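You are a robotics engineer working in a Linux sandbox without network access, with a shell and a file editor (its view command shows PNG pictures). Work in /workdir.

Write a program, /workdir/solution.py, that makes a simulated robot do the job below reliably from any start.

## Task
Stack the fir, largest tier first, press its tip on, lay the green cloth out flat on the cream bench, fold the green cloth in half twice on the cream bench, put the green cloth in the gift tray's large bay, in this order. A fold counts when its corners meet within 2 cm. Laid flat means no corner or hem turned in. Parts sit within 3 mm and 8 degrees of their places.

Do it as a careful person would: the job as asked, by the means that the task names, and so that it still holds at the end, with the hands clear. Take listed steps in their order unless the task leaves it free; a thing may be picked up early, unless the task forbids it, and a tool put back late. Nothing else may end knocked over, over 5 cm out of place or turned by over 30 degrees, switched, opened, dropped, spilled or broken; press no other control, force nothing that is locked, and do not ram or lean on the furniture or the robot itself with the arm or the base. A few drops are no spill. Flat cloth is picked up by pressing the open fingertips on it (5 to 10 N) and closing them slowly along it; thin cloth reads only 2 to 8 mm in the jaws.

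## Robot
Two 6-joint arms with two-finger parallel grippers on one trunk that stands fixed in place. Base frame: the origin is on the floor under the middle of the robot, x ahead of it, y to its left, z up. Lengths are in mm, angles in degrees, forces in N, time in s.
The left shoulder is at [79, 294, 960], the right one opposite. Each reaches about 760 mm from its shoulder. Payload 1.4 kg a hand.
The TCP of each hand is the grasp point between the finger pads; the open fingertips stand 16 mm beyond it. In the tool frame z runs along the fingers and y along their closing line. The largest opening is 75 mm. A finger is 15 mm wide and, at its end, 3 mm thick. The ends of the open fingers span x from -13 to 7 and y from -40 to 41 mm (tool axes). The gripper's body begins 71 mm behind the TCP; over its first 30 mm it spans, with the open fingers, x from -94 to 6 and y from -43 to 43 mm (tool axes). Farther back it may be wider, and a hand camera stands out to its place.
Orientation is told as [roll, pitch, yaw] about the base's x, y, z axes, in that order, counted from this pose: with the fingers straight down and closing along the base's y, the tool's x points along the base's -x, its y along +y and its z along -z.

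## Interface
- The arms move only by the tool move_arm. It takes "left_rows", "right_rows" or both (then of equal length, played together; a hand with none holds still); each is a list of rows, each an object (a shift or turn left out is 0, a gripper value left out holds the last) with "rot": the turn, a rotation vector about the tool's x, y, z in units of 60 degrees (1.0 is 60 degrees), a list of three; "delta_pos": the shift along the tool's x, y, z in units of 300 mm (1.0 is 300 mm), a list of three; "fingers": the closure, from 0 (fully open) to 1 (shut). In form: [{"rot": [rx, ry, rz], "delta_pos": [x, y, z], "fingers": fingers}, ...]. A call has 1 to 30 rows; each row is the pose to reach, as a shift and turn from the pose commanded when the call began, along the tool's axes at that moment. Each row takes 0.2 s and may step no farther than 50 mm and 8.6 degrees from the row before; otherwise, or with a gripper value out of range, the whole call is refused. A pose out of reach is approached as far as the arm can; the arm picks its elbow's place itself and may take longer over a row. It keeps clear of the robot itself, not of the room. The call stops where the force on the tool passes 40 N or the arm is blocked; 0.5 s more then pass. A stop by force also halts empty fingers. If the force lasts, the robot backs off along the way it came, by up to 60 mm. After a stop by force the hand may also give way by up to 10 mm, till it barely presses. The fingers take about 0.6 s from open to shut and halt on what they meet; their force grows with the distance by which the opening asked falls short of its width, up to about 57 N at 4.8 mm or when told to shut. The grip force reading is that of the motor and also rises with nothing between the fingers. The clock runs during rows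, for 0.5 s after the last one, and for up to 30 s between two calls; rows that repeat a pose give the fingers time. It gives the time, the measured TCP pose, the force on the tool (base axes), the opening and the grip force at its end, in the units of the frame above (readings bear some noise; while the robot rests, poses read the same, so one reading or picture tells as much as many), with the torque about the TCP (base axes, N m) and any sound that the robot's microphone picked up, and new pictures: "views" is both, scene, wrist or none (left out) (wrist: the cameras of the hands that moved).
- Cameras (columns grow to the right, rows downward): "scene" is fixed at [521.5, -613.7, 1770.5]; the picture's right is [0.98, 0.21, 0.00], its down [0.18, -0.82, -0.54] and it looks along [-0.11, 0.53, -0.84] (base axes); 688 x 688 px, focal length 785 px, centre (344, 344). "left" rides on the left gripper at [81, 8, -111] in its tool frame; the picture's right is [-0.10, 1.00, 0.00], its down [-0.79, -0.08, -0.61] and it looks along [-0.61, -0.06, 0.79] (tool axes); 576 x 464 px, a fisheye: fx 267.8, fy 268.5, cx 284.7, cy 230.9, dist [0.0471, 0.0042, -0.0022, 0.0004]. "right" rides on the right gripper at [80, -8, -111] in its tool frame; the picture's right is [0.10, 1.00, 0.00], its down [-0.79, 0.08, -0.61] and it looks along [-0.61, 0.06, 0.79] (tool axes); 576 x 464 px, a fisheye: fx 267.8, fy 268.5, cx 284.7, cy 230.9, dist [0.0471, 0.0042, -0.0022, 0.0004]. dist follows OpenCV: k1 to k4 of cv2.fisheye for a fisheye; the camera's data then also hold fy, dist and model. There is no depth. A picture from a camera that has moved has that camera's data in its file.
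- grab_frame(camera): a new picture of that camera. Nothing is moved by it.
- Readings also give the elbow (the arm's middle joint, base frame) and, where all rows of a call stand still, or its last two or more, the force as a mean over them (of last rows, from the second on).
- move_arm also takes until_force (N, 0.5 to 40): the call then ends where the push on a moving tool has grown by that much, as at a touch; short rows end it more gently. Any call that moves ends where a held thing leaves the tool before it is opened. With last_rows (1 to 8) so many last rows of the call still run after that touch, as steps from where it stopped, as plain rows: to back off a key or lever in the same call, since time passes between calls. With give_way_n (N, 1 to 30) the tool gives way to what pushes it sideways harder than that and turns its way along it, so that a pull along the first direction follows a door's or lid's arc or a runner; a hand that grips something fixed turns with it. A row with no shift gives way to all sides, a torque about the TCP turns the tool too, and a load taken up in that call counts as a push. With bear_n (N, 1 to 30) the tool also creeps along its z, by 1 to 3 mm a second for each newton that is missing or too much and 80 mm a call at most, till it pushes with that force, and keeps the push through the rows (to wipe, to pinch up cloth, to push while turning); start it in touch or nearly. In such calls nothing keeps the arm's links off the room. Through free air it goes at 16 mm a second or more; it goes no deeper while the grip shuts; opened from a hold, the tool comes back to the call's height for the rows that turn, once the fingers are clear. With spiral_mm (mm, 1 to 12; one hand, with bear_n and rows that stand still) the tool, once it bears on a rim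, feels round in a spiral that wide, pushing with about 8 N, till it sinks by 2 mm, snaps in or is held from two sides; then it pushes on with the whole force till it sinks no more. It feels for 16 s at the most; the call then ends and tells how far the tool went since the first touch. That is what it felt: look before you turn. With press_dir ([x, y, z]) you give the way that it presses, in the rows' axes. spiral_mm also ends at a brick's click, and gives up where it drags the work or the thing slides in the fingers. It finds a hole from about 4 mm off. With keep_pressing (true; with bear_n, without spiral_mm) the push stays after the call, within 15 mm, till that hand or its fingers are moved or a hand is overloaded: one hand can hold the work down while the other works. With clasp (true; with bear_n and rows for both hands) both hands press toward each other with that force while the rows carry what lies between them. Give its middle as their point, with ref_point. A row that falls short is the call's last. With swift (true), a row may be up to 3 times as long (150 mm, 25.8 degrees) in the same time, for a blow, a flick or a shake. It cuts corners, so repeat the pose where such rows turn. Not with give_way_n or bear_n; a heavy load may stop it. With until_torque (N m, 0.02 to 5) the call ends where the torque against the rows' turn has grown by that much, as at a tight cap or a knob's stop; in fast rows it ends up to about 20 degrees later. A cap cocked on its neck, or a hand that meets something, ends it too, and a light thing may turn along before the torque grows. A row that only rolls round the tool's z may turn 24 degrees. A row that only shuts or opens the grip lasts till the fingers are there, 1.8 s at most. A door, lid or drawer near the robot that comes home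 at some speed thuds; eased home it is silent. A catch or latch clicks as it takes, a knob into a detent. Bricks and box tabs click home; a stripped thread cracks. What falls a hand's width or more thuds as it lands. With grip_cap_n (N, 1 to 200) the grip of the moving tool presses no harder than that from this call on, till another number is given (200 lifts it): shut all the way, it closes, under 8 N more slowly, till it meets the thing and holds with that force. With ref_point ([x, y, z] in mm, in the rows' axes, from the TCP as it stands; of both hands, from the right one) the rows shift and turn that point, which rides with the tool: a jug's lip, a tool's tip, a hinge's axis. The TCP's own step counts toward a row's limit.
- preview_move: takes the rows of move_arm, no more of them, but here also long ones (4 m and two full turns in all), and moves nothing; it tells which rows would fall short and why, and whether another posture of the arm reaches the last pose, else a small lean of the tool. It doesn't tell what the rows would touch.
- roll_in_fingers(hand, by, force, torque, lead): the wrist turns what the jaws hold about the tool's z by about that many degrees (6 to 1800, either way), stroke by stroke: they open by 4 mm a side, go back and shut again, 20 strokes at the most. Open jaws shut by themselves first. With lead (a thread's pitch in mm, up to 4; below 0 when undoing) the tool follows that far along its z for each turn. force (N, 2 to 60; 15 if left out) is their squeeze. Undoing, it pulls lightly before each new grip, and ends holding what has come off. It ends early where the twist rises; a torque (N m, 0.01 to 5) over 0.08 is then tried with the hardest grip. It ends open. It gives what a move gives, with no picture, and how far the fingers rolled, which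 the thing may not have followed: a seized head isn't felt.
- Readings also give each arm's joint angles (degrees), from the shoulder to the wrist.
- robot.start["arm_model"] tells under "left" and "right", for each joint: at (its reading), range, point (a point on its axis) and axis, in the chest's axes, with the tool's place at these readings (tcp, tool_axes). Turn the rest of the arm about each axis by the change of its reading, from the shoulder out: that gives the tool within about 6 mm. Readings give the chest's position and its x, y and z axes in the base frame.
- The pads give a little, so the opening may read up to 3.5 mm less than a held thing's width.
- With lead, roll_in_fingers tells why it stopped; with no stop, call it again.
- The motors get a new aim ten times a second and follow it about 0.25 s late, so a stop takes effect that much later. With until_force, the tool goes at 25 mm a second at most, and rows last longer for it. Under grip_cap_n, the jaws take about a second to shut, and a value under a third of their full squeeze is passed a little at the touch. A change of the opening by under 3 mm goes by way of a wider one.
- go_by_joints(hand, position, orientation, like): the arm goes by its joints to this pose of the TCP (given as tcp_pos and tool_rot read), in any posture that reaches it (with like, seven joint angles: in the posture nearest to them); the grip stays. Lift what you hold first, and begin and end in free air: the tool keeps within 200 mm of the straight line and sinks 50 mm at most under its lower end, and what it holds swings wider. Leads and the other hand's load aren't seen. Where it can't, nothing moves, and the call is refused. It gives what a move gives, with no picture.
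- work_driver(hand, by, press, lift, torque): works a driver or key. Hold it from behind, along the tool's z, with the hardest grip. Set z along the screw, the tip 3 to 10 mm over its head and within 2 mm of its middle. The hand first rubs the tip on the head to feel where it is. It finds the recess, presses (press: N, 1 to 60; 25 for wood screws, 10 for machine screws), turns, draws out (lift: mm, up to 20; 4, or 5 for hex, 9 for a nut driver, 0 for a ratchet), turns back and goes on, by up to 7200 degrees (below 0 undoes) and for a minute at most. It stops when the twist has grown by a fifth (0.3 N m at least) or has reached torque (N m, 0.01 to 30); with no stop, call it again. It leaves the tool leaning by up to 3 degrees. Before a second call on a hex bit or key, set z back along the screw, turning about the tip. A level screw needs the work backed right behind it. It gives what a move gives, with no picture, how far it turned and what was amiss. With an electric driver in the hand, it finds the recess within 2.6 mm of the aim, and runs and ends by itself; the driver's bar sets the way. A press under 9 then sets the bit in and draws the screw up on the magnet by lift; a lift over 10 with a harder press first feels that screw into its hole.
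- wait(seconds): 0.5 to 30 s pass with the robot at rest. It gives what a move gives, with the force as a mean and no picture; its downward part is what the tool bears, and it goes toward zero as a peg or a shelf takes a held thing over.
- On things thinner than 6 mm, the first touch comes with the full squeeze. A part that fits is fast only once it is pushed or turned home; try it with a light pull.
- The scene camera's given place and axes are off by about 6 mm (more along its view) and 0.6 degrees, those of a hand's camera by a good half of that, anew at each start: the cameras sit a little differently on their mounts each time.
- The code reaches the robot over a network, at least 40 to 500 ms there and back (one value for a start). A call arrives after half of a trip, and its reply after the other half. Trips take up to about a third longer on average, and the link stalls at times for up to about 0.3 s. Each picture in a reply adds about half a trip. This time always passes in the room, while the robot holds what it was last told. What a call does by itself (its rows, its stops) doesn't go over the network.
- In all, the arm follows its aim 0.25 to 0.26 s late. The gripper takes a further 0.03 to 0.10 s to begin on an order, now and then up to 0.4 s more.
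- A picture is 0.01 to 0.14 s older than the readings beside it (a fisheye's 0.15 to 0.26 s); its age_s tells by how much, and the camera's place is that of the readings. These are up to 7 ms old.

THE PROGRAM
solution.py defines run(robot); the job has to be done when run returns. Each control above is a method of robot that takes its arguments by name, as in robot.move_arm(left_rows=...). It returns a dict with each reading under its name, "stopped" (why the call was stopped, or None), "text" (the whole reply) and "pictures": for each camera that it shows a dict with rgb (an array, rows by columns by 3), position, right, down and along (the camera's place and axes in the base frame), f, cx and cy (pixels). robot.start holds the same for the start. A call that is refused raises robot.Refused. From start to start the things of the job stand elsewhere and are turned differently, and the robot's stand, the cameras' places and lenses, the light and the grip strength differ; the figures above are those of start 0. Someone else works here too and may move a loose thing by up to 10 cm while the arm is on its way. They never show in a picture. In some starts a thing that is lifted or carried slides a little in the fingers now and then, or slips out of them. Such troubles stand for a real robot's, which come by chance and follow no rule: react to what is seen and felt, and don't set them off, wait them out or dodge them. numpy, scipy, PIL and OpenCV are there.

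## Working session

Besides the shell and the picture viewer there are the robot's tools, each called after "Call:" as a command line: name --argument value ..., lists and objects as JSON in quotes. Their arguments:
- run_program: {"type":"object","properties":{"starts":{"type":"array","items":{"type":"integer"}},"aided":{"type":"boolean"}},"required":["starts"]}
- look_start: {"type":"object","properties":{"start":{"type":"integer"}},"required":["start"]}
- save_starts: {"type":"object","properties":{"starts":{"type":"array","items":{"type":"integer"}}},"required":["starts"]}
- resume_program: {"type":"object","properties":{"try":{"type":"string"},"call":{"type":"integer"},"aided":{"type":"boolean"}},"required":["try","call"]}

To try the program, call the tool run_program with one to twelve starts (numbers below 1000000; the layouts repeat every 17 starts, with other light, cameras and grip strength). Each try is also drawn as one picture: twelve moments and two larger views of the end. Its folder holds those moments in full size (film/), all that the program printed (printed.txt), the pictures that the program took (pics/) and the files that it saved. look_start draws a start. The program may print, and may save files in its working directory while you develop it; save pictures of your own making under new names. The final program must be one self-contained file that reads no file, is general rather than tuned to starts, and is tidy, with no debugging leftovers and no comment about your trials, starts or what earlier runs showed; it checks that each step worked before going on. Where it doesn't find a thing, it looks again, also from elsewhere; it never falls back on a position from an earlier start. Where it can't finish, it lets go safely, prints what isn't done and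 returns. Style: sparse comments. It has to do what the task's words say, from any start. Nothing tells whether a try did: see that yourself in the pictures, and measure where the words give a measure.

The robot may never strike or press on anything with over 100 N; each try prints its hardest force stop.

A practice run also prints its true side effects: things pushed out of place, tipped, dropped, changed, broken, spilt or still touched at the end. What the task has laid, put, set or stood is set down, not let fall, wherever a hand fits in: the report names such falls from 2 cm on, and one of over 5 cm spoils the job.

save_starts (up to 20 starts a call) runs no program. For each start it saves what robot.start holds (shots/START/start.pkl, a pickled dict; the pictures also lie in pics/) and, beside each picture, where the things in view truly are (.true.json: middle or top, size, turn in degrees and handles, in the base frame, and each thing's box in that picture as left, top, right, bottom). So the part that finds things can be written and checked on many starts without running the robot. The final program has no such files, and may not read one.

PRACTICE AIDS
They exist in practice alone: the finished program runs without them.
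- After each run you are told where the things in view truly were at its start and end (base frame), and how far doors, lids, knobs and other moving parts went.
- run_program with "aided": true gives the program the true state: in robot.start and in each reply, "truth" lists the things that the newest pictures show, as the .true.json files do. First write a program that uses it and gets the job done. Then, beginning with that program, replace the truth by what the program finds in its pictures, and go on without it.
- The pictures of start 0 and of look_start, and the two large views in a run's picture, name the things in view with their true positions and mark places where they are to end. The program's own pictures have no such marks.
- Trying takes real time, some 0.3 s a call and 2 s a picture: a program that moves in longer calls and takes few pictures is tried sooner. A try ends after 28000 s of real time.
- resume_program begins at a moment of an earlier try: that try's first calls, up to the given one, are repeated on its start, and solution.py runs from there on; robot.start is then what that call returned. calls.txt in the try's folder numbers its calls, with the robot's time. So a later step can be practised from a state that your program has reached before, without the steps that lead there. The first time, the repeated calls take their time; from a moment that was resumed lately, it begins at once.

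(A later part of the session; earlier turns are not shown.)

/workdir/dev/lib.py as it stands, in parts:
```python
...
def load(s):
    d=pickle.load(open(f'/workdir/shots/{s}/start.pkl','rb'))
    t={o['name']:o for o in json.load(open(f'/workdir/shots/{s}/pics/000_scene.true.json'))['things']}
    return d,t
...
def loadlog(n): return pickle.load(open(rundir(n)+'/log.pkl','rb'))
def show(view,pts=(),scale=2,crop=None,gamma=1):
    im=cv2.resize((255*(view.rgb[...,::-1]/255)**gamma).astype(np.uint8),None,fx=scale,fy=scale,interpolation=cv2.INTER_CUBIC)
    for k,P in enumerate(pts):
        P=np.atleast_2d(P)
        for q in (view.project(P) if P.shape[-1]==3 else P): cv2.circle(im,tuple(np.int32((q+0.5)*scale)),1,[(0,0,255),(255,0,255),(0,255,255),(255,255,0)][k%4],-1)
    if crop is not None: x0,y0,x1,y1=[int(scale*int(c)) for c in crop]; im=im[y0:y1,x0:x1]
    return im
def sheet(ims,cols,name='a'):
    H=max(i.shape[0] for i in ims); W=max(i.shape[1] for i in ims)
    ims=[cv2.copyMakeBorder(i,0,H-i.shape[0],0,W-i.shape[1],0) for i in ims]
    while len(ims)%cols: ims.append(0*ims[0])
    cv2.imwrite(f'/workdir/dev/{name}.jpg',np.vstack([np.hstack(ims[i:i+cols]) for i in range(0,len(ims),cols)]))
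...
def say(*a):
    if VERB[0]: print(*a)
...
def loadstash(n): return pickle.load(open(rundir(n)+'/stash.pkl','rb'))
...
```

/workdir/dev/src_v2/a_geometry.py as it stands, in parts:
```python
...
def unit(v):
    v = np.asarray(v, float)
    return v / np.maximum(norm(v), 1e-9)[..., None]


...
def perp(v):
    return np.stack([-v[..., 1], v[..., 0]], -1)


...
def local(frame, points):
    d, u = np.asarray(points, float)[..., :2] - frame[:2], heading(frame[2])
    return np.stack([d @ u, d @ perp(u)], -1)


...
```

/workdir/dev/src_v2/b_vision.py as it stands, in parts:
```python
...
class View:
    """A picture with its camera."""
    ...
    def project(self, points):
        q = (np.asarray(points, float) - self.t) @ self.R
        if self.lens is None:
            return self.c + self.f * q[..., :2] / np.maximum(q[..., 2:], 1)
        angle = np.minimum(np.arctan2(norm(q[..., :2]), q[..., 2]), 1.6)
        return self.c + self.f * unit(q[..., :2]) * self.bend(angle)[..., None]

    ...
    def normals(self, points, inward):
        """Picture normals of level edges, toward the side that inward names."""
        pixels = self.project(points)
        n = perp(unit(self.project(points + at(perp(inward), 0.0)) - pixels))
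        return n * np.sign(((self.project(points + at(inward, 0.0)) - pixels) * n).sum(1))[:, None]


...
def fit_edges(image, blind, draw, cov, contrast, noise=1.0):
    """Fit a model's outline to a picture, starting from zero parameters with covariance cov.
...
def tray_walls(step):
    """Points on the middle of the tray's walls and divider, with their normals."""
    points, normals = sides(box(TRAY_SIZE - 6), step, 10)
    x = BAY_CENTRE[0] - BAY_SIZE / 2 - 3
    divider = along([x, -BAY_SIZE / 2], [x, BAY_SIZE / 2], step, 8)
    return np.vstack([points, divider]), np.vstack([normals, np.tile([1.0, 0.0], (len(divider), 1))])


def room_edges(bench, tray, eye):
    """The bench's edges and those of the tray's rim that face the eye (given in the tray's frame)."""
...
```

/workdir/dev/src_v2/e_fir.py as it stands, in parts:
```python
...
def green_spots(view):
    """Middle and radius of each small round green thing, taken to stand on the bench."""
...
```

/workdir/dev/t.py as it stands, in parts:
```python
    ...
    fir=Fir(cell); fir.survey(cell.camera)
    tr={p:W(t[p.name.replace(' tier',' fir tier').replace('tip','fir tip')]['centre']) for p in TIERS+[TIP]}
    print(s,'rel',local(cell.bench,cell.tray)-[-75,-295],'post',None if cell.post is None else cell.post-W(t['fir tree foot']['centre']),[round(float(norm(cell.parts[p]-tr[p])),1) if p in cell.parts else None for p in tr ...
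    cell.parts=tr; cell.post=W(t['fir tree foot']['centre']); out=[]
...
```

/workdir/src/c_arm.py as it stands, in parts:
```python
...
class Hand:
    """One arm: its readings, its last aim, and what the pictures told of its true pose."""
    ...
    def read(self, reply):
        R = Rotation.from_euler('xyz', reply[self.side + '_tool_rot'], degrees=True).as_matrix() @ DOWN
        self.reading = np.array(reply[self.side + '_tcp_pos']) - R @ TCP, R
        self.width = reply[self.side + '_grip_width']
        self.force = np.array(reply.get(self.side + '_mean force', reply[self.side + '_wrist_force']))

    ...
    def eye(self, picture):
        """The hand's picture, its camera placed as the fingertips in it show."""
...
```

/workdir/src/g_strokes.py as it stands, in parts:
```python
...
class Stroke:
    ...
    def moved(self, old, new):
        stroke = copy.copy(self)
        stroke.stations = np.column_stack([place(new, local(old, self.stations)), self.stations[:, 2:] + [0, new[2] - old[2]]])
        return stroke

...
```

```bash
cd /workdir; for s in 1 12; do echo == $s; awk '/pick tip/{f=1} f' runs/023_start$s/say.txt | grep -v "glance\|spots" | sed -n '7,34p' | cut -c1-135; done
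```

```text
== 1
  . 102 r t 181.4 n 3 [361. -167.8 743. ] e [-0.1 -0.1 1.7] F [-0.8 -0.2 3.1] w 45.9 
  . 103 r t 183.0 n 3 [360.7 -167.9 742.9] e [-0.4 -0.2 1.7] F [-1.2 -0.2 2.1] w 23.1 
  . 104 r t 184.6 n 4 [359.9 -169.1 789.1] e [-0.5 0.1 -0.5] F [-0.2 -0.1 -0.8] w 23.1 
  . 105 r t 187.0 n 7 [300.1 -265.2 892.1] e [0.4 -0. 0.5] F [2. 0.8 -0.4] w 23.1 
   held [-3.8 -0. 3.5] [-0.3 0.2 -0.2] 0.89
   post top [270. -301.2] from [270.3 -300.1] 0.3 1.0 -0.32
  . 106 r t 189.4 n 7 [268.6 -302.3 884.6] e [-0.2 0.9 0.9] F [-0.1 0.4 0.8] w 23.1 
   off [0.3 -0.9]
  . 107 r t 190.5 n 1 [268.5 -302.3 884.5] e [-0.5 1.6 0.9] F [0.1 0.3 0.8] w 23.1 
   off [0.4 -0.9]
  . 108 r t 191.4 n 1 [269.2 -303.8 883.7] e [-0.1 0.7 0. ] F [0.3 0.7 -0.5] w 23.1 
   off [-0.3 0.7]
  . 109 r t 192.4 n 1 [269.2 -303.6 883.7] e [0.1 0.4 0.1] F [-1.1 -0.2 0.4] w 23.1 
   off [-0.3 0.5]
  . 110 r t 194.3 n 6 [268. -304.8 875. ] e [-1.1 -0.8 3.3] F [1.2 1.7 7.4] w 23.1 
  . 111 r t 196.1 n 5 [267.5 -305.4 873.9] e [-5.7 -6.7 8. ] F [3.4 2.8 12.6] w 23.1 
  . 112 r t 197.8 n 5 [267.3 -305.1 873.4] e [-10.2 -10.7 11.3] F [0.3 0. 13.6] w 23.1 
  . 113 r t 199.6 n 5 [266.9 -305.5 873.2] e [-14.8 -15.4 14.9] F [2.3 1.2 16.2] w 23.1 
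  . 114 r t 201.4 n 5 [266.4 -306.1 872.2] e [-19.6 -20.3 17.8] F [0.9 0.8 19.4] w 23.1 
  . 115 r t 202.3 n 1 [266.7 -306.7 875.3] e [-2.3 -3.7 3. ] F [1.3 1.5 0.5] w 23.1 
  . 116 r t 203.6 n 2 [268.8 -304.7 873.3] e [-0.1 -1.6 1.1] F [-0.6 -0.3 0.7] w 46.2 
  . 117 r t 204.8 n 2 [268.5 -303.5 912.2] e [-0.4 -0.4 -0.5] F [-0.4 0. -1.6] w 46.2 
   seated -0.16822673
  . 119 r t 209.4 n 17 [114.5 -507.5 984.9] e [-1.2 0.2 -0.1] F [-0.3 -0.5 0. ] w 46.2 
survey [270. -301.2] {'tip': array([257.7, -396.2])}
Traceback (most recent call last):
  File "solution.py", line 1935, in run
    _run(spy)
== 12
  . 214 r t 353.5 n 3 [349.4 -1.5 742.3] e [-1.3 -0.4 1.8] F [0.2 1.6 1.5] w 46.1 
  . 215 r t 354.9 n 3 [349.5 -2.1 742.1] e [-1.2 -1. 1.6] F [0.1 1.1 1.2] w 23.2 
  . 216 r t 356.3 n 4 [348.9 -2. 787. ] e [-2.1 -0. -2.6] F [-0.5 0.7 -1.6] w 23.2 
  . 217 r t 359.1 n 10 [344. -215.8 891.5] e [0.4 2.4 -0.1] F [2.6 0.7 0.3] w 23.2 
   held [-4.5 -0. 3.3] [-1.2 -1.6 -0.1] 0.89
   post top [320.7 -258.3] from [320.8 -256.8] 0.3 1.0 -0.19
  . 218 r t 361.4 n 7 [319.2 -259.2 884.3] e [-1. 0.1 0.7] F [-0.5 -0.1 0.4] w 23.2 
   off [1.1 -0.2]
  . 219 r t 362.4 n 1 [319.7 -259.4 883.8] e [-1.4 0.1 0.1] F [-1.3 0.1 -1.2] w 23.2 
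   off [0.6 0. ]
  . 220 r t 364.2 n 6 [319.9 -260. 873.6] e [-1.4 -0.6 2.1] F [0.6 1.1 4.6] w 23.2 
  . 221 r t 365.8 n 5 [320.8 -258.8 870.8] e [-2.3 -4.7 5.7] F [0.5 1.7 7.7] w 23.2 
  . 222 r t 367.5 n 5 [321.3 -257.1 867.8] e [-4.6 -8.2 7.2] F [1. 0.5 6.5] w 23.2 {'heard': 'snap'}
  . 223 r t 369.1 n 5 [322.1 -256.7 866. ] e [-6.7 -13. 9.9] F [0.6 -0.7 7.2] w 23.2 
  . 224 r t 369.9 n 1 [319.3 -260.8 868.2] e [-0.9 -1.5 2.2] F [3.6 3. 5.7] w 23.2 
  . 225 r t 371.6 n 2 [319.6 -260.7 868.5] e [-0.7 -1.3 2.5] F [0.4 0.3 0.1] w 46.1 
  . 226 r t 372.6 n 2 [321.3 -260.2 912.6] e [1. -0.8 0. ] F [0.7 -0.1 -2.1] w 46.1 
  . 227 r t 375.3 n 10 [358.9 -301.3 984.2] e [-1.1 -1.3 -0.8] F [0.3 -0.4 -1.2] w 46.1 
   seated 0.36488464
STEP c
SHEET [442.6 202.8 21.3] [156, 87, 57, 2] [369. 293. 377. 293.] area 0.624
TRUE [[289, 341, 741], [545, 208, 742], [664, 132, 741], [512, 260, 741]] 0.65 758.0
VAR {'y0': 20, 'drapes': 4, 'turn': 20, 'most': 50, 'gap': 50, 'taut': 0, 'reach': 45, 'arc': 0.42}
STEP d
shift [480.4 221. 32. ] [367.2 145.1 0. ] [array([-96.7, 142.4]), array([9.6, -113.7])] strain 29 29
  . 230 l t 378.8 n 6 [406.7 201.7 982.6] e [-3.3 1.7 2.6] F [0.1 -0.3 0.6] w 75.1 
  . 231 l t 380.9 n 6 [380.4 141.9 900.7] e [0.5 1.9 0.7] F [0.5 -1.1 0.6] w 75.1 
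  . 232 l t 384.4 n 13 [299.8 301. 781.1] e [-1. 0.6 0.1] F [-0.9 -1.6 0.2] w 0.0 
```

```bash
cd /workdir; for s in 0 1 2 3 5 7 8 9 10 12; do echo -n "$s: "; grep "^pick\|seated\|snap" runs/023_start$s/say.txt | awk '/^pick/{printf "%s ", substr($2,1,8)} /seated/{printf "(%.2f) ", $2} /snap/{printf "SNAP "}'; echo; done
```

```text
0: largest (0.14) large (0.14) middle middle (0.17) small small (0.14) smallest (0.08) tip SNAP (0.27) 
1: largest (0.32) large (0.30) middle (0.29) small (0.28) smallest (0.28) tip (-0.17) 
2: largest largest (0.32) large large (0.33) middle (0.31) small (0.30) smallest (0.31) tip SNAP (0.17) 
3: largest (0.29) large (0.27) middle (0.28) small (0.32) smallest smallest (0.28) tip SNAP (0.27) 
5: largest (0.27) large (0.25) middle (0.25) small (0.25) smallest (0.26) tip SNAP (0.33) 
7: largest largest (0.31) large large (0.26) middle (0.30) small (0.26) smallest (0.27) tip SNAP (0.38) 
8: largest (0.19) large (0.20) middle middle (0.20) small (0.21) smallest (0.22) tip (-0.05) 
9: largest (0.35) large large (0.35) middle (0.34) small (0.30) smallest (0.30) tip SNAP (0.16) 
10: largest (0.26) large large large large large large (0.29) middle middle (0.28) small (0.24) smallest (0.33) tip (-0.05) 
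12: largest (0.32) large (0.35) middle (0.31) small small (0.32) smallest smallest (0.33) tip SNAP (0.36) 
```

```bash
cd /workdir; awk '/pick large /{f=1} /pick middle/{f=0} f' runs/023_start10/say.txt | grep -v "glance\|   off" | sed -n '1,34p' | cut -c1-125; for s in 0 2 7 8 12; do echo -n "$s: "; awk '/STEP/{exit} /^pick/{printf "| %s ", substr($2,1,8)} /^fetch/{printf "F "} /post top/{printf "s"} /^survey/{printf "S "}' runs/023_start$s/say.txt; echo; done
```

```text
pick large tier left [604.7 76.8] [0. -28. -22.3]
  . 29 l t 69.5 n 8 [605.7 73.7 817.6] e [-0.7 -2.4 -3.1] F [6.1 -2.7 -1.7] w 74.9 
   spots [([605.3, 81.5], 26.3)]
  . 30 l t 71.5 n 2 [607.6 80.6 776.3] e [0.5 -0.1 -2.7] F [-4.9 2.4 0.2] w 71.0 
  . 31 l t 73.3 n 4 [607.4 80. 760.6] e [0.9 -1. 10.6] F [-2.1 0.9 15.3] w 71.0 
  . 32 l t 75.2 n 4 [606.5 80.4 758.6] e [3.4 -2.2 18. ] F [-5.1 1.9 22.9] w 71.0 
  . 33 l t 77.0 n 4 [606.8 79.8 761.4] e [3.6 -2.8 10.5] F [-2.6 0.7 10. ] w 71.0 
  . 34 l t 78.7 n 3 [607.1 79.6 761.9] e [3.7 -3. 8.2] F [-4.4 1.9 5.8] w 71.0 
  . 35 l t 81.0 n 3 [608. 78.7 762. ] e [4.5 -3.9 8. ] F [-4.4 2. 6.3] w 0.0 
  . 36 l t 82.8 n 2 [616. 100.5 764.7] e [12.8 17.6 11.2] F [2.6 5. 9.2] w 71.0 
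  . 37 l t 84.4 n 2 [606.9 80.9 786.5] e [-0. 0.1 -1.3] F [6.5 -2. -1. ] w 71.6 
  . 38 l t 89.1 n 18 [197.8 466.7 987.7] e [-0.3 2. 2.7] F [0.5 0.9 0.8] w 71.6 
   spots [([654.2, 54.9], 25.5), ([393.5, 65.7], 18.7), ([279.1, 52.8], 11.8), ([204.9, 35.8], 21.9), ([381.9, -50.8], 15.1)]
survey [270.5 -180.5] {'large tier': array([654.2, 54.9]), 'middle tier': array([204.9, 35.8]), 'small tier': array([393.5, 6
fetch large tier left [523.4 -23.7]
pick large tier left [654.2 54.9] [-0. -42. -22.4]
  . 40 l t 96.0 n 19 [656.1 55.4 834.3] e [0.6 1. -1.6] F [-1. 0.3 1. ] w 74.6 
   spots [([700.3, 39.4], 32.1)]
  . 41 l t 101.3 n 19 [196.5 464.8 984.8] e [-1.7 0. -0.2] F [1.3 1.7 0.1] w 74.6 
   spots [([654.2, 54.9], 25.4), ([393.5, 65.7], 18.7), ([279.1, 52.8], 11.7), ([204.9, 35.8], 22.0), ([381.9, -50.7], 15.2)]
survey [270.5 -180.5] {'large tier': array([654.2, 54.9]), 'middle tier': array([204.9, 35.8]), 'small tier': array([393.5, 6
fetch large tier left [523.4 -23.7]
pick large tier left [654.2 54.9] [0. -42. -22.4]
  . 43 l t 108.3 n 19 [654.9 53.3 834. ] e [-0.6 -1. -1.9] F [0.6 -0.4 0.5] w 74.6 
   spots [([701.8, 38.8], 32.3)]
  . 44 l t 113.6 n 19 [196.9 468.6 984.6] e [-1.2 3.8 -0.5] F [2.1 0.9 0.9] w 74.6 
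   spots [([654.3, 54.9], 25.5), ([393.4, 65.7], 18.7), ([279.1, 52.8], 11.8), ([205.0, 35.8], 22.0), ([381.9, -50.8], 15.2)]
survey [270.5 -180.5] {'large tier': array([654.3, 54.9]), 'middle tier': array([205. , 35.8]), 'small tier': array([393.4, 6
fetch large tier left [523.4 -23.7]
pick large tier left [654.3 54.9] [0. -42. -22.4]
  . 46 l t 120.4 n 19 [651.2 53.5 835.9] e [-3.9 -0.9 0.7] F [4.4 -2.8 -0.7] w 74.6 
   spots [([655.3, 57.8], 26.3)]
  . 47 l t 122.7 n 2 [655.7 57.7 781.9] e [-0.6 0.3 2.2] F [-2.4 0.4 0.9] w 71.6 
  . 48 l t 124.5 n 4 [657. 58.2 752.6] e [0. 1.1 0.9] F [-3.5 1.1 0.7] w 71.6 
0: S | largest s| large s| middle S | middle sF | small | small s| smallest ss| tip s
2: S | largest S | largest sF | large | large s| middle s| small s| smallest s| tip s
7: S F | largest | largest ssF | large | large s| middle ss| small ss| smallest ss| tip s
8: S | largest ssss| large s| middle S | middle s| small sssss| smallest sssss| tip sS 
12: S | largest s| large sssss| middle ssF | small | small s| smallest sssssS | smallest ss| tip s
```

```bash
cd /workdir; grep "glance left" runs/023_start10/say.txt | head -9 | cut -c1-175; echo; awk '/pick smallest/{f=1} /pick tip/{f=0} f' runs/023_start12/say.txt | grep -v "spots" | sed -n '9,48p' | cut -c1-135
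```

```text
   glance left 114 / 123 twist [0. 0. 0. 0. 0. 0.] x [-3.7 8.5 6.8 -2.2 -1.5 -0.7] sd [16.7 16.7 15.6] [2. 1.7 0.6]
   glance left 129 / 149 twist [-2.1 6.3 6.8 -2.4 -1.2 -0.6] x [-0.8 6.8 0.5 0.3 0.4 0.6] sd [4.7 4.1 3.2] [1.6 1.5 0.9]
   glance left 68 / 75 twist [1.9 12.6 13.6 -1.9 -1.1 -0.7] x [9.7 -1.2 11.8 -1. -2.7 -0.2] sd [6.5 7.1 7.3] [1.5 3.7 1.6]
   glance left 1 / 61 twist [9.8 13. 27.4 -2.3 -3.6 -1.1] x [-0.3 0.6 -0.8 0.1 0.1 0. ] sd [3. 4.7 3.7] [2.9 4.4 3.1]
   glance left 1 / 62 twist [9.8 12.9 27.4 -2.4 -3.6 -1.1] x [0.2 -0.9 1.1 -0.2 -0.1 -0. ] sd [3. 4.7 3.7] [2.9 4.2 2.7]
   glance left 71 / 77 twist [9.3 13. 26.7 -2.3 -3.5 -1.1] x [-12. 4.1 -21.4 1.3 2.6 0.2] sd [3.2 4.9 4.1] [1.3 3.6 1.2]

  . 139 r t 226.4 n 3 [505.7 3.3 740.4] e [-0.6 0.4 2.4] F [0.7 3. 3.1] w 51.6 
  . 140 r t 227.8 n 3 [506.6 2.8 740.4] e [0.2 -0.1 2.4] F [-0.5 1.1 2.4] w 29.6 
  . 141 r t 229.2 n 4 [507.7 3.4 787.8] e [0.7 0.3 -1.9] F [3.4 3.5 -0.6] w 29.6 
  . 142 r t 232.2 n 11 [339.5 -202.6 890.1] e [2.2 0.7 -1.5] F [0.2 1.1 0. ] w 29.6 
   glance right 158 / 159 twist [10.6 1.2 2.4 -0.7 1.3 -1.7] x [0.3 0.7 0.1 0.1 -0. 0.1] sd [0.7 0.7 0.5] [0.3 0.3 0.4]
   held [-4.8 -0. 3.2] [-0.5 0. 0.1] 0.97
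   post top [323.8 -248.3] from [323.4 -245.5] 0.3 1.0 -0.12
  . 143 r t 234.5 n 7 [322.7 -250.4 883.4] e [-0.5 1.2 -0.2] F [-0.4 -0.2 1.1] w 29.6 
   glance right 160 / 163 twist [10.3 3.3 2.3 -0.5 1.3 -1.8] x [-0.1 0.1 0. 0. 0. -0. ] sd [0.8 0.7 0.5] [0.3 0.3 0.4]
   off [0.6 -1.3]
  . 144 r t 235.5 n 1 [322.9 -251.2 883.5] e [-0.8 1.3 -0.1] F [0.3 1. 0.1] w 29.6 
   off [0.4 -0.4]
  . 145 r t 237.3 n 6 [321.7 -254.8 876.2] e [-2.1 -2.4 4.4] F [0.5 3.1 10.1] w 29.6 
  . 146 r t 238.5 n 3 [320.2 -259.3 876.4] e [-3.2 -7.8 10.7] F [0.6 3.9 15.7] w 29.6 
  . 147 r t 239.8 n 3 [322.3 -254. 892.5] e [-1. -2.5 0.8] F [-0.4 -0.3 -1.4] w 29.6 
  . 148 r t 242.9 n 11 [336.4 -205.3 894.4] e [-1.4 0.6 2.7] F [-0.8 -0.2 0.2] w 29.6 
   glance right 164 / 166 twist [10.6 1.5 2.4 -0.7 1.3 -1.7] x [0.1 0.1 0.3 0. -0.1 -0.1] sd [0.7 0.7 0.5] [0.2 0.3 0.3]
   held [-4.8 -0. 3.2] [-0.4 0.1 0.1] 0.97
   post top [323. -249.1] from [323.8 -248.3] 0.3 1.0 -0.26
  . 149 r t 245.1 n 7 [320.8 -251.3 886.5] e [-1.5 1.1 2.9] F [0.1 0.2 0.9] w 29.6 
   glance right 161 / 163 twist [10.3 3.4 2.3 -0.5 1.3 -1.8] x [0. 0.2 -0.1 0. 0. 0. ] sd [0.8 0.7 0.5] [0.3 0.3 0.4]
   off [1.5 -1.2]
  . 150 r t 246.1 n 1 [322. -251.9 884.5] e [-1.5 1.5 0.9] F [-0.6 -0.7 0.3] w 29.6 
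   off [0.3 -0.6]
  . 151 r t 246.9 n 1 [322.3 -253. 884.6] e [-1.5 0.7 1. ] F [-0.2 0.8 -0.2] w 29.6 
   off [0.1 0.6]
  . 152 r t 248.9 n 6 [322.5 -255.2 876.3] e [-1.5 -1.5 5.7] F [0.5 2.4 8.3] w 29.6 
  . 153 r t 250.2 n 3 [320.7 -260.3 876.6] e [-1.8 -7.9 10.8] F [1.2 4. 15.8] w 29.6 
  . 154 r t 251.4 n 3 [322.1 -252.9 891.4] e [-0.3 -0.5 -0.3] F [-1.3 -1.2 -0.2] w 29.6 
  . 155 r t 254.4 n 11 [336.3 -207.3 892.5] e [-0.7 -0.5 0.8] F [-1.2 0.5 0.3] w 29.6 
   glance right 160 / 165 twist [10.6 1.6 2.5 -0.6 1.3 -1.7] x [-0. 0.4 -0.1 0.1 0. 0.1] sd [0.7 0.6 0.5] [0.2 0.3 0.3]
   held [-4.8 -0. 3.2] [-0.4 0.1 0.2] 0.97
   post top [322.2 -251.3] from [323. -249.1] 0.3 1.0 -0.29
  . 156 r t 256.7 n 7 [319.8 -253.7 883.4] e [-1.8 0.9 -0.3] F [1.1 0.6 0.1] w 29.6 
   glance right 161 / 162 twist [10.3 3.6 2.3 -0.5 1.3 -1.8] x [-0.1 -0.3 0. -0.1 0. -0.1] sd [0.8 0.7 0.5] [0.3 0.3 0.4]
   off [1.1 -2.2]
  . 157 r t 257.7 n 1 [320.4 -255.9 882.8] e [-2. 0.4 -0.9] F [0.9 0.5 -0.1] w 29.6 
   off [0.5 -0. ]
  . 158 r t 259.7 n 6 [320.8 -257.4 875.7] e [-1.7 -1.2 3.3] F [0.5 2.2 7.1] w 29.6 
  . 159 r t 261.1 n 3 [318.4 -262.5 876.2] e [-3.3 -8. 10.5] F [1.5 4.7 16.9] w 29.6 
```

```bash
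cd /workdir; cat src/b_vision.py; cat dev/lib.py
```

```text
# ------------------------------------------------------------------ vision

class View:
    """A picture with its camera."""

    def __init__(self, picture):
        self.rgb = np.asarray(picture['rgb'], np.float32)
        self.t = np.array(picture['position'], float)
        self.R = np.array([picture[k] for k in ('right', 'down', 'along')], float).T
        self.f = np.array([picture['f'], picture.get('fy', picture['f'])])
        self.c = np.array([picture['cx'], picture['cy']])
        self.lens = picture.get('dist') if picture.get('model') == 'fisheye' else None
        soft = cv2.GaussianBlur(self.rgb, (0, 0), 0.7)
        self.red, self.grey = 2 * soft[..., 0] - soft[..., 1], soft.mean(2)
        tint = (soft[..., 1] + 1) / (soft[..., 0] + 1)
        pale = (self.grey >= np.percentile(self.grey, 70)) & (np.abs(tint - 0.98) < 0.09)
        balanced = soft[..., 0] * (np.median(tint[pale]) if pale.any() else 1)
        self.green = (soft[..., 1] - balanced) / (soft[..., 1] + balanced + 20)
        self.blind = np.ones(self.grey.shape, bool)
        self.blind[2:-2, 2:-2] = False
        if self.lens is not None:
            v, u = np.indices(self.grey.shape)
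            self.blind |= np.hypot(u - self.c[0], v - self.c[1]) > 1.07 * self.f[0]

    def posed(self, t, R):
        view = copy.copy(self)
        view.t, view.R = t, R
        return view

    def moved(self, twist, pivot):
        R = turn(twist[3:6])
        return self.posed(pivot + twist[:3] + R @ (self.t - pivot), R @ self.R)

    def bend(self, angle):
        return angle * (1 + sum(k * angle ** (2 * i + 2) for i, k in enumerate(self.lens)))

    def project(self, points):
        q = (np.asarray(points, float) - self.t) @ self.R
        if self.lens is None:
            return self.c + self.f * q[..., :2] / np.maximum(q[..., 2:], 1)
        angle = np.minimum(np.arctan2(norm(q[..., :2]), q[..., 2]), 1.6)
        return self.c + self.f * unit(q[..., :2]) * self.bend(angle)[..., None]

    def rays(self, pixels):
        q = (np.asarray(pixels, float) - self.c) / self.f
        if self.lens is not None:
            angles = np.linspace(0, 1.5, 300)
            q = unit(q) * np.tan(np.interp(norm(q), self.bend(angles), angles))[..., None]
        return unit(at(q, 1.0)) @ self.R.T

    def cast(self, pixels, z):
        rays = self.rays(pixels)
        return (self.t + rays * ((z - self.t[2]) / np.minimum(rays[..., 2:], -1e-3)))[..., :2]

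    def sample(self, image, points):
        return pick(image, self.project(points))

    def normals(self, points, inward):
        """Picture normals of level edges, toward the side that inward names."""
        pixels = self.project(points)
        n = perp(unit(self.project(points + at(perp(inward), 0.0)) - pixels))
        return n * np.sign(((self.project(points + at(inward, 0.0)) - pixels) * n).sum(1))[:, None]


def pick(image, pixels):
    where = [pixels[..., 1], pixels[..., 0]]
    if image.dtype == bool:
        return map_coordinates(image.view(np.uint8), where, order=0, mode='nearest') > 0
    return map_coordinates(image, where, order=1, mode='nearest')


def grid(low, high, step):
    return np.stack(np.meshgrid(*(np.arange(a, b, step) for a, b in zip(low, high)), indexing='ij'), -1)


def scan_edges(image, blind, pixels, normals, reach, contrast):
    """Rising edges along each normal: their offsets and their weights from 0 to 1."""
    s = np.arange(-np.ceil(reach) - 2, np.ceil(reach) + 2.1, 0.5)
    line = pixels[:, None] + s[:, None] * normals[:, None]
    profile = sum(pick(image, line + k * perp(normals)[:, None]) for k in (-1, 0, 1)) / 3
    hidden = pick(blind, line)
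    rise = profile[:, 4:] - profile[:, :-4]
    a, b, c = rise[:, :-2], rise[:, 1:-1], rise[:, 2:]
    peak = (b >= a) & (b > c) & (b > contrast / 3) & ~hidden[:, :-6] & ~hidden[:, 6:]
    offsets = s[3:-3] + 0.25 * np.clip((a - c) / np.minimum(a - 2 * b + c, -1e-9), -1, 1)
    return offsets, peak * np.minimum(b / contrast, 1)


def fit_edges(image, blind, draw, cov, contrast, noise=1.0):
    """Fit a model's outline to a picture, starting from zero parameters with covariance cov.

    draw(x) gives the outline's pixels and its normals toward the brighter side.
    Returns x, the information that the picture gave, and which points were matched.
    """
    def linearise(x):
        pixels, normals = draw(x)
        steps = [((draw(x + e)[0] - pixels) * normals).sum(1) for e in np.eye(len(x)) * 0.05]
        return pixels, normals, np.array(steps).T / 0.05

    rng = np.random.default_rng(0)
    prior = np.linalg.inv(cov)
    x, spread = np.zeros(len(cov)), 1.5 * cov
    for _ in range(12):
        pixels, normals, J = linearise(x)
        shown = ~pick(blind, pixels)
        if shown.sum() < 4:
            return x, np.zeros_like(cov), np.zeros(len(pixels), bool)
        width = np.median(np.sqrt(((J @ spread) * J).sum(1))[shown])
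        if width < 0.8:
            break
        offsets, weights = scan_edges(image, blind, pixels, normals, min(4 * width + 3, 80), contrast)
        blur = max(2.0, 0.8 * width)
        score = cv2.GaussianBlur(weights, (2 * int(3 * blur) + 1, 1), blur) * blur * 2.5
        score = np.pad(np.minimum(score, 1), ((0, 0), (1, 1)))
        tries = rng.multivariate_normal(np.zeros(len(x)), spread, 1500)
        index = np.clip(np.rint(2 * tries @ J.T).astype(int) + score.shape[1] // 2, 0, score.shape[1] - 1)
        merit = score[np.arange(len(J)), index].sum(1) - 0.15 * (((x + tries) @ prior) * (x + tries)).sum(1)
        best = tries[np.argsort(merit)[-60:]]
        x, spread = x + best.mean(0), 0.9 * np.atleast_2d(np.cov(best.T)) + 0.12 * spread
    for reach in (3.0, 2.0, 1.5, 1.2):
        pixels, normals, J = linearise(x)
        offsets, weights = scan_edges(image, blind, pixels, normals, 1.5 * reach, contrast)
        weights = weights * np.exp(-(offsets / reach) ** 2)
        rows, nearest = np.arange(len(J)), weights.argmax(1)
        offset, weight = offsets[rows, nearest], weights[rows, nearest]
        info = J.T @ (J * weight[:, None]) / noise ** 2
        x = x + np.linalg.solve(info + prior, J.T @ (weight * offset) / noise ** 2 - prior @ x)
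    return x, info, weight > 0.2


def tray_walls(step):
    """Points on the middle of the tray's walls and divider, with their normals."""
    points, normals = sides(box(TRAY_SIZE - 6), step, 10)
    x = BAY_CENTRE[0] - BAY_SIZE / 2 - 3
    divider = along([x, -BAY_SIZE / 2], [x, BAY_SIZE / 2], step, 8)
    return np.vstack([points, divider]), np.vstack([normals, np.tile([1.0, 0.0], (len(divider), 1))])


def room_edges(bench, tray, eye):
    """The bench's edges and those of the tray's rim that face the eye (given in the tray's frame)."""
    points, inward = sides(box(BENCH_SIZE), 16, 10)
    walls, normals = tray_walls(10)
    normals = normals * np.where(((walls - eye) * normals).sum(1) > 0, 1, -1)[:, None]
    return (np.vstack([at(place(bench, points), BENCH_Z), at(place(tray, walls - 3 * normals), TRAY_RIM_Z)]),
            np.vstack([place([0, 0, bench[2]], inward), place([0, 0, tray[2]], normals)]))


def search_outline(view, points, bright, z, yaws):
    """The planar frame at which an outline, brighter toward its normals, fits best."""
    step, low = 2.0, np.array([0.0, -800.0])
    room = at(grid(low, [1100, 800], step), z)
    plan = cv2.GaussianBlur(np.log(view.sample(view.grey, room) + 15), (0, 0), 0.8)
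    slope = np.stack(np.gradient(plan), -1) * ~view.sample(view.blind, room)[..., None]
    slope = (slope / (norm(slope)[..., None] + 0.04)).astype(np.float32)
    found = []
    for yaw in yaws:
        cells = np.rint(place([0, 0, yaw], points) / step).astype(int)
        corner = cells.min(0)
        pattern = np.zeros((*(cells.max(0) - corner + 1), 2), np.float32)
        pattern[tuple((cells - corner).T)] = place([0, 0, yaw], bright)
        _, score, _, spot = cv2.minMaxLoc(cv2.matchTemplate(slope, pattern, cv2.TM_CCORR))
        found.append((score, *(low + (np.array(spot[::-1]) - corner) * step), yaw))
    return np.array(max(found)[1:])


def search_tray(view):
    walls, normals = tray_walls(3)
    return search_outline(view, np.vstack([walls - 3 * normals, walls + 3 * normals]),
                          np.vstack([normals, -normals]), TRAY_RIM_Z, np.arange(-30, 30.1, 1.5))


def find_room(view):
    """The scene camera's corrected pose and the frames of the bench and the tray, or None."""
    points, inward = sides(box(BENCH_SIZE), 4, 10)
    bench = search_outline(view, np.vstack([points + k * inward for k in range(-8, 9, 2)]),
                           np.tile(inward, (9, 1)), BENCH_Z, np.arange(-10, 10.1, 1.0))
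    tray = search_tray(view)
    eye = local(tray, view.t)

    def draw(x):
        trial = view.moved(x, view.t)
        edge, bright = room_edges(bench + x[6:9], tray + x[9:], eye)
        return trial.project(edge), trial.normals(edge, bright)

    cov = np.diag(np.square([7, 7, 7, 0.5, 0.5, 0.5, 12, 12, 0.6, 12, 12, 0.8]))
    cov[:3, :3] += 15 ** 2 * np.outer(view.R[:, 2], view.R[:, 2])
    # The searches have already put both middles on the right pixels.
    def middles(x):
        return view.moved(x, view.t).project([at(bench + x[6:9], BENCH_Z), at(tray + x[9:], TRAY_RIM_Z)]).ravel()
    J = np.array([middles(e) - middles(0 * e) for e in np.eye(12)]).T / np.array([[5], [5], [1.5], [1.5]])
    cov = np.linalg.inv(np.linalg.inv(cov) + J.T @ J)
    x, _, matched = fit_edges(view.grey, view.blind, draw, cov, 25)
    if matched[-len(tray_walls(10)[0]):].mean() < 0.4 or matched.mean() < 0.4:
        return None
    return view.moved(x, view.t), bench + x[6:9], tray + x[9:]


import glob,pickle,json,sys,time
for _f in sorted(glob.glob('/workdir/src/[a-y]_*.py')): exec(compile(open(_f).read(),_f,'exec'))
np.set_printoptions(precision=1, suppress=True, linewidth=200)
def load(s):
    d=pickle.load(open(f'/workdir/shots/{s}/start.pkl','rb'))
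    t={o['name']:o for o in json.load(open(f'/workdir/shots/{s}/pics/000_scene.true.json'))['things']}
    return d,t
def rundir(n): n=str(n).split(':'); return glob.glob(f'/workdir/runs/{int(n[0]):03d}_*'+(f'start{n[1]}' if n[1:] else ''))[0]
def loadlog(n): return pickle.load(open(rundir(n)+'/log.pkl','rb'))
def show(view,pts=(),scale=2,crop=None,gamma=1):
    im=cv2.resize((255*(view.rgb[...,::-1]/255)**gamma).astype(np.uint8),None,fx=scale,fy=scale,interpolation=cv2.INTER_CUBIC)
    for k,P in enumerate(pts):
        P=np.atleast_2d(P)
        for q in (view.project(P) if P.shape[-1]==3 else P): cv2.circle(im,tuple(np.int32((q+0.5)*scale)),1,[(0,0,255),(255,0,255),(0,255,255),(255,255,0)][k%4],-1)
    if crop is not None: x0,y0,x1,y1=[int(scale*int(c)) for c in crop]; im=im[y0:y1,x0:x1]
    return im
def sheet(ims,cols,name='a'):
    H=max(i.shape[0] for i in ims); W=max(i.shape[1] for i in ims)
    ims=[cv2.copyMakeBorder(i,0,H-i.shape[0],0,W-i.shape[1],0) for i in ims]
    while len(ims)%cols: ims.append(0*ims[0])
    cv2.imwrite(f'/workdir/dev/{name}.jpg',np.vstack([np.hstack(ims[i:i+cols]) for i in range(0,len(ims),cols)]))
def trueview(s,pic=None):
    d,t=load(s); v=View(pic or d['pictures']['scene']); b=np.array([*t['cream bench']['top'][:2],0]); g=np.array([*t['gift tray']['centre'][:2],0])
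    P,B=room_edges(b,g,local(g,v.t))
    def draw(x): w=v.moved(x,v.t); return w.project(P),w.normals(P,B)
    x,_,m=fit_edges(v.grey,v.blind,draw,np.diag(np.square([10,10,10,.5,.5,.5])),25)
    return v.moved(x,v.t)
VERB=[0]
def say(*a):
    if VERB[0]: print(*a)
def stash(*a,**k): pass
def step(*a): say(*a)
def trace(*a): pass
def loadstash(n): return pickle.load(open(rundir(n)+'/stash.pkl','rb'))
def stview(log,st,cam=None):
    pics=log[st['call']][2]['pictures']; cam=cam or ('scene' if st.get('hand') is None else min((c for c in pics if c!='scene'),key=lambda c:norm(np.array(pics[c]['position'])-st['t'])))
    v=View(pics[cam]).posed(st['t'],st['R']); v.hand=st.get('hand'); v.blind=np.unpackbits(st['blind'])[:v.blind.size].reshape(v.blind.shape)>0
    return v
```

```bash
cd /workdir/dev; cat > an3.py <<'E'
from lib import *
import re
for n in sys.argv[1:]:
  for d in sorted(glob.glob(f'/workdir/runs/{int(n):03d}_*')):
    s=d.split('start')[1]; log=loadlog(f'{n}:{s}'); L=open(d+'/say.txt').read().split('\n'); out=[]; E=[]
    for st in loadstash(f'{n}:{s}'):
        if st['tag']!='sight' or st['top'] is None or st['base'] is None: continue
        T={o['name']:o for o in log[st['call']][2].get('truth',[])}
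        nm='fir tip' if st['part']=='tip' else st['part'].replace(' tier',' fir tier')
        if nm not in T or 'fir tree foot' not in T: continue
        p,R=st['hand']; est=st['top']-(p+R@st['base'])[:2]; true=np.array(T['fir tree foot']['centre'][:2])-T[nm]['centre'][:2]
        u=unit(R[:2,0]); e=true-est
        T2={o['name']:o for o in log[st['call']+1][2].get('truth',[])}
        i=[k for k,l in enumerate(L) if l.startswith(f"  . {st['call']+1} r")][0]
        off=[l for l in L[i:i+4] if 'off' in l]
        e2=np.full(2,np.nan)
        if off and nm in T2 and 'fir tree foot' in T2: e2=np.array(T2['fir tree foot']['centre'][:2])-T2[nm]['centre'][:2]-np.array(off[0].split('[')[1].split(']')[0].split(),float)
        E.append([e@u,e@perp(u),e2@u,e2@perp(u), T[nm]['centre'][2]-(15.5 if nm=='fir tip' else 8.5)-(p+R@st['base'])[2]])
    print(n,s,len(E),'mean',np.nanmean(E,0),'sd',np.nanstd(E,0))
print(T[nm])
E
python3 an3.py 9 23
```

```text
9 1 6 mean [ 0.3  0.7  0.5  0.2 -5.3] sd [0.6 0.3 0.5 0.6 0.3]
9 10 6 mean [ 0.5 -0.2  0.1 -0.  -5.7] sd [0.3 0.4 0.4 0.4 0.8]
9 2 6 mean [ 0.6  0.4  0.5  0.2 -5.1] sd [0.3 0.3 0.6 0.3 0.3]
9 3 6 mean [ 0.4 -0.4  0.3 -0.4 -3.7] sd [0.4 0.6 0.6 0.5 0.4]
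9 33 6 mean [-1.1 -0.1 -0.8  0.   1.2] sd [0.4 0.8 0.6 0.6 0.6]
9 4 6 mean [ 1.   1.3  1.7  0.7 -8.1] sd [0.5 0.5 0.7 0.3 0.4]
9 5 8 mean [-1.2 -0.1 -1.1 -0.3  2. ] sd [0.4 0.3 0.4 0.5 0.7]
9 6 6 mean [ 0.7  0.2  0.7 -0.1 -5. ] sd [0.2 0.1 0.4 0.4 0.5]
9 8 6 mean [ 0.4  0.5  0.1 -0.1 -4.3] sd [0.4 0.3 0.2 0.3 0.3]
9 9 6 mean [-0.8 -0.5 -0.7  0.1  1.9] sd [0.7 0.2 0.9 0.4 0.7]
23 0 7 mean [-1.  -0.2 -0.8 -0.2  3.4] sd [0.8 0.5 0.5 0.4 0.9]
23 1 6 mean [-0.9  0.1 -1.2 -0.1  2.3] sd [0.5 0.3 0.5 0.5 0.4]
23 10 13 mean [-1.2 -0.5 -1.7 -0.1  1. ] sd [0.7 0.5 0.8 0.8 0.9]
23 12 17 mean [-1.3  0.2 -1.8 -0.3  1. ] sd [0.6 0.4 0.8 0.8 0.4]
23 2 6 mean [-0.7 -0.4 -0.7 -0.5  2.1] sd [0.5 0.5 0.4 0.2 0.4]
23 3 8 mean [-1.4 -0.6 -1.  -0.6  2.4] sd [0.4 0.6 0.4 0.3 0.7]
23 5 7 mean [-1.2 -0.2 -1.4 -0.3  2.2] sd [0.7 0.4 0.6 0.3 0.3]
23 7 10 mean [-1.2 -1.  -1.3 -0.6  1.3] sd [0.7 0.3 0.5 0.6 1. ]
23 8 17 mean [-1.5 -0.1 -1.5 -0.5  3.1] sd [0.4 0.4 0.8 0.8 0.8]
23 9 7 mean [-1.  -0.5 -0.6 -0.1  2.6] sd [0.7 0.6 0.6 0.2 0.5]
{'name': 'fir tip', 'centre': [337.0, -198.0, 905.0], 'size': [26.0, 26.0, 31.0], 'yaw': 32.0, 'tilt': 1, 'foot_top_z': [889.0, 920.0]}
```

```bash
cd /workdir; for s in 0 2 8; do awk '/^survey/{n++} n==1{a[i++%9]=$0} n==2{for(k=i-7;k<i;k++)print a[k%9]; exit}' runs/023_start$s/say.txt | grep -v "^  \." | cut -c1-200; echo; done; for r in 009 023; do for f in runs/${r}_*/say.txt; do awk '/   off/{o=1;next} o==1&&/ n 6 /{z=$10;F=$18;o=2;next} o==2{printf "%s/%s>%s ", z,F,$10; o=0}' $f; done | tr -d ']' | tr ' ' '\n' | awk -F'[/>]' '{b=int($1); ok=($3<871); n[b]++; k[b]+=ok} END{for(b=866;b<880;b++) if(n[b]) printf "%d:%d/%d ", b,k[b],n[b]; print ""}'; done; cd dev; python3 - <<'E'
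from lib import *
log=loadlog('23:10'); sheet([show(View(log[k][2]['pictures']['left']),scale=1) for k in (29,40)],2)
E
```

```text
   seated 0.14037767
pick middle tier right [361. 62.5] [0. 21. 140.3]
   glance right 42 / 44 twist [-4.2 -19.7 -8.2 0.7 0.4 -5.8] x [-0. -0.6 0.3 -0.3 -0. 0.1] sd [3.4 3.9 3.9] [1.3 1.5 1. ]
   spots [([354.1, 52.4], 22.6)]
   spots [([604.1, -58.6], 19.3), ([450.7, -78.4], 12.7), ([391.6, -87.0], 16.0), ([354.3, 54.0], 22.6)]

survey [370.5 -296.1] {'largest tier': array([482.2, -92.8]), 'large tier': array([696.2, -76.4]), 'middle tier': array([397.1, -142.5]), 'small tier': array([560.8, -181.7]), 'smallest tier': array([
pick largest tier right [482.2 -92.8] [0. 21. 116.1]
   glance right 50 / 51 twist [7.8 -14.5 -3.2 -3.8 4.1 3.6] x [4.6 -3.3 -0.7 -0.1 0.1 -0.1] sd [5.8 6.3 6.2] [1.2 1.8 1.8]
   spots [([396.8, -143.8], 22.9), ([571.2, -84.1], 16.1), ([506.4, -133.1], 29.5), ([561.4, -184.1], 19.5)]
   spots [([397.1, -142.5], 22.1), ([334.9, -129.0], 12.2), ([570.6, -83.6], 15.4), ([696.2, -76.4], 25.4), ([560.8, -181.8], 18.5), ([516.0, -147.6], 28.8)]

pick middle tier right [413.9 -74.3] [0. 17. 82.5]
   glance right 85 / 90 twist [5.6 -3.1 5.9 -1.2 1.5 1.6] x [0.7 -1. -5.7 0.3 0.1 -0.5] sd [4.1 4. 3.8] [0.9 0.3 0.5]
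   spots [([422.9, -3.2], 13.1), ([468.0, -102.4], 23.0)]
   spots [([235.1, -16.7], 15.0), ([339.6, 4.2], 18.4), ([422.0, -5.4], 11.7), ([493.0, -120.1], 21.5)]

867:2/2 868:15/15 869:27/27 870:6/6 871:3/3 872:1/1 873:3/6 874:1/1 
870:5/5 871:11/11 872:23/23 873:11/18 874:6/18 875:1/18 876:0/5 
```

View /workdir/dev/a.jpg

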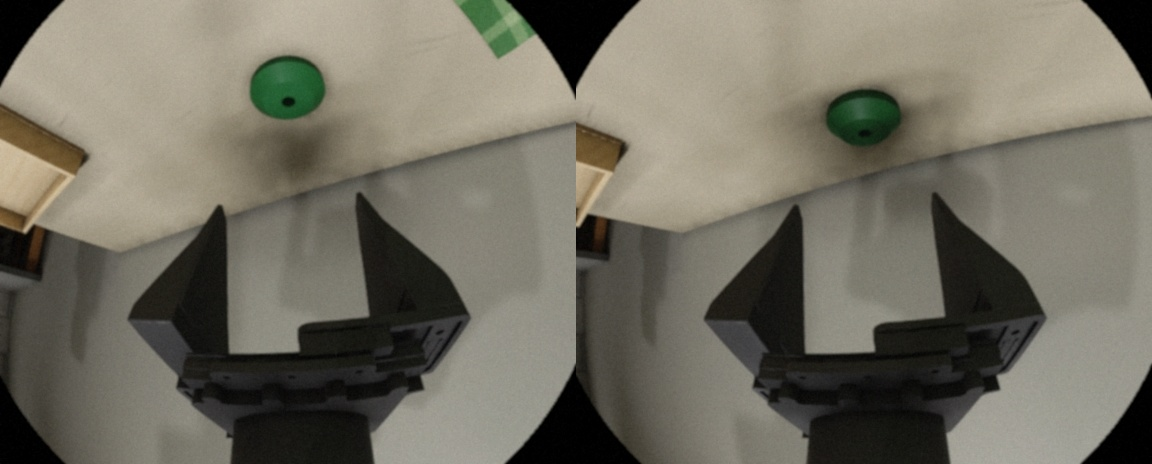

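```bash
cd /workdir/dev; cat > an4.py <<'E'
from lib import *
for d in sorted(glob.glob(f'/workdir/runs/{int(sys.argv[1]):03d}_*')):
    s=d.split('start')[1]; log=loadlog(f'{sys.argv[1]}:{s}')
    for side in ('left','right'):
        h=Hand(side,log[0][2]); out=[]
        for k,(nm,kw,r) in enumerate(log):
            if side+'_tcp_pos' in r: h.read(r)
            if side in r['pictures'] and h.width>74 and k:
                n=[len(t) for t in h.tip_pixels]; v=h.eye(r['pictures'][side]); 
                out.append(''.join('x' if len(t)>m else '.' for t,m in zip(h.tip_pixels,n))+'%.0f'%((v.t-r['pictures'][side]['position'])@h.reading[1])[2])
        print(s,side[0],' '.join(out[:12]),[np.ptp(t,0).round(1).tolist() for t in h.tip_pixels if t])
E
python3 an4.py 23
```

```text
0 l xx0 xx0 [[0.1, 0.0], [0.0, 0.5]]
0 r xx-3 .x-3 x.-5 .x-6 xx-3 xx-3 xx-3 .x-3 ..-3 .x-3 [[4.9, 2.8], [0.7, 0.2]]
1 l  []
1 r xx-5 .x-5 .x-5 .x-4 xx-4 .x-4 ..-4 .x-4 [[0.1, 0.2], [0.2, 0.8]]
10 l .x1 xx-2 xx-2 xx-2 xx-2 xx-3 [[0.2, 2.2], [0.7, 0.8]]
10 r xx-5 xx-5 x.-5 .x-5 ..-5 xx-5 xx-5 xx-5 ..-5 x.-5 [[1.0, 2.0], [0.6, 0.8]]
12 l xx-5 xx-5 [[0.0, 0.2], [0.1, 0.2]]
12 r xx1 xx1 xx0 .x1 xx1 xx1 ..1 .x0 x.1 xx1 [[6.5, 6.8], [0.6, 0.2]]
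2 l xx0 xx-0 [[0.1, 0.2], [0.1, 0.0]]
2 r xx-6 xx-7 .x-7 .x-6 xx-6 .x-6 xx-7 ..-7 .x-6 x.-7 [[0.5, 0.2], [0.5, 0.2]]
3 l xx1 xx0 [[0.0, 0.2], [0.0, 0.0]]
3 r xx-2 x.-2 xx-2 .x-3 x.-3 xx-3 xx-3 xx-3 xx-3 [[15.1, 11.2], [0.6, 0.5]]
5 l xx-4 xx-4 [[0.0, 0.0], [0.1, 0.0]]
5 r xx3 xx2 .x3 .x3 .x3 .x3 xx3 xx3 [[16.2, 7.0], [0.5, 0.5]]
7 l xx-5 xx-4 [[0.0, 0.0], [0.0, 0.0]]
7 r x.8 ..-15 xx-3 xx-4 xx-4 ..-4 x.-4 xx-4 .x-5 xx-5 [[2.8, 2.5], [0.4, 0.2]]
8 l  []
8 r xx-2 xx-2 xx-2 xx-3 .x-2 .x-2 x.-2 xx-2 xx-2 xx-2 xx-2 [[9.3, 6.0], [0.3, 0.5]]
9 l xx5 xx4 [[0.1, 0.2], [0.1, 0.2]]
9 r xx-0 xx-0 x.1 xx-0 xx-0 .x-0 xx-0 .x0 .x-0 [[0.7, 0.2], [0.4, 1.0]]
```

```bash
cd /workdir/dev; cat > an5.py <<'E'
from lib import *
log=loadlog('23:10'); st=loadstash('23:10')[0]; bench,tray=st['bench'],st['tray']; print(bench,tray)
h=Hand('left',log[0][2])
for k,(nm,kw,r) in enumerate(log[:50]):
    if 'left_tcp_pos' in r: h.read(r)
    if 'left' in r['pictures'] and k:
        v=h.eye(r['pictures']['left']); p,R=h.reading
        T={o['name']:o for o in r['truth']}
        P,B=room_edges(bench,tray,local(tray,v.t)); blind=v.blind|v.gripper|(cv2.dilate(np.uint8(v.green > 0.15), np.ones((7, 7))) > 0)
        for t0 in ([-2.7,17,5.3,-1,-.9,-.9],[11.6,11.4,25.4,-2.9,-3.8,-.9]):
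            t0=np.array(t0)
            def draw(x): w=v.moved(t0+x,p); return w.project(P),w.normals(P,B)
            x,info,m=fit_edges(v.grey,blind,draw,np.diag(np.square([5,5,5,1,1,1])),25,noise=1.5)
            print(k,t0+x,m.sum(),m[-len(tray_walls(10)[0]):].sum(),[(c.round(),round(r,1)) for c,r in green_spots(v.moved(t0+x,p)) if c[0]>550],T.get('large fir tier',{}).get('centre'))
E
python3 an5.py; python3 - <<'E'
import pickle
log=pickle.load(open('/workdir/runs/023_start10/log.pkl','rb'))
for k in (31,32,36): print(log[k][2]['text'][:200].replace('\n',' '))
E
```

```text
[456.4  68.1   0.7] [ 386.  -228.5    0.7]
27 [-3.3  9.7  6.8 -2.3 -1.4 -0.7] 114 59 [(array([606.,  78.]), np.float64(24.7))] [604.0, 63.0, 748.0]
27 [-1.4 10.   7.3 -2.3 -1.3 -0.9] 113 59 [(array([607.,  78.]), np.float64(24.7))] [604.0, 63.0, 748.0]
28 [-3.5 15.6  8.2 -2.2 -0.7  0.1] 130 87 [(array([607.,  84.]), np.float64(24.3))] [604.0, 63.0, 748.0]
28 [-2.7 18.7 14.6 -1.7 -1.2 -0.2] 115 86 [(array([618.,  84.]), np.float64(25.0))] [604.0, 63.0, 748.0]
29 [10.4 15.3 27.  -2.8 -3.5 -0.7] 70 32 [(array([605.,  85.]), np.float64(26.5))] [604.0, 63.0, 748.0]
29 [11.1 11.1 25.3 -2.9 -3.9 -0.8] 67 29 [(array([605.,  81.]), np.float64(26.2))] [604.0, 63.0, 748.0]
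40 [-3.2 16.6  5.9 -1.1 -1.3 -0.9] 64 17 [(array([655.,  57.]), np.float64(26.2))] [653.0, 41.0, 748.0]
40 [-2.2 11.   4.4 -1.1 -1.7 -1. ] 66 17 [(array([654.,  53.]), np.float64(25.8))] [653.0, 41.0, 748.0]
43 [-3.4 16.6  5.2 -1.  -1.2 -0.8] 65 21 [(array([655.,  57.]), np.float64(26.2))] [653.0, 41.0, 748.0]
43 [-2.4 11.1  3.7 -1.  -1.6 -0.9] 66 20 [(array([654.,  52.]), np.float64(25.8))] [653.0, 41.0, 748.0]
46 [-3.1 16.6  4.7 -1.  -1.2 -0.9] 69 21 [(array([655.,  58.]), np.float64(26.2))] [653.0, 41.0, 748.0]
46 [-2.1 11.2  3.1 -1.1 -1.6 -0.9] 71 22 [(array([654.,  53.]), np.float64(25.9))] [653.0, 41.0, 748.0]
time_s: 73.3 left_tcp_pos: [588.6, 71.0, 752.0] left_tool_rot: [1.3, -24.0, -22.1] left_wrist_force: [-3.5, 1.4, 14.2] left_mean force: [-2.14, 0.86, 15.29] left_ft_torque: [-0.18, 0.04, -0.01] left_g
time_s: 75.2 left_tcp_pos: [587.9, 71.4, 750.3] left_tool_rot: [1.2, -24.5, -22.1] left_wrist_force: [-5.1, 2.8, 22.0] left_mean force: [-5.14, 1.95, 22.85] left_ft_torque: [0.01, -0.01, 0.01] left_gr
time_s: 82.8 left_tcp_pos: [597.1, 89.9, 756.5] left_tool_rot: [6.5, -24.7, -23.1] left_wrist_force: [2.5, 5.0, 9.6] left_mean force: [2.57, 4.95, 9.2] left_ft_torque: [-0.22, 0.1, -0.04] left_grip_wi
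```

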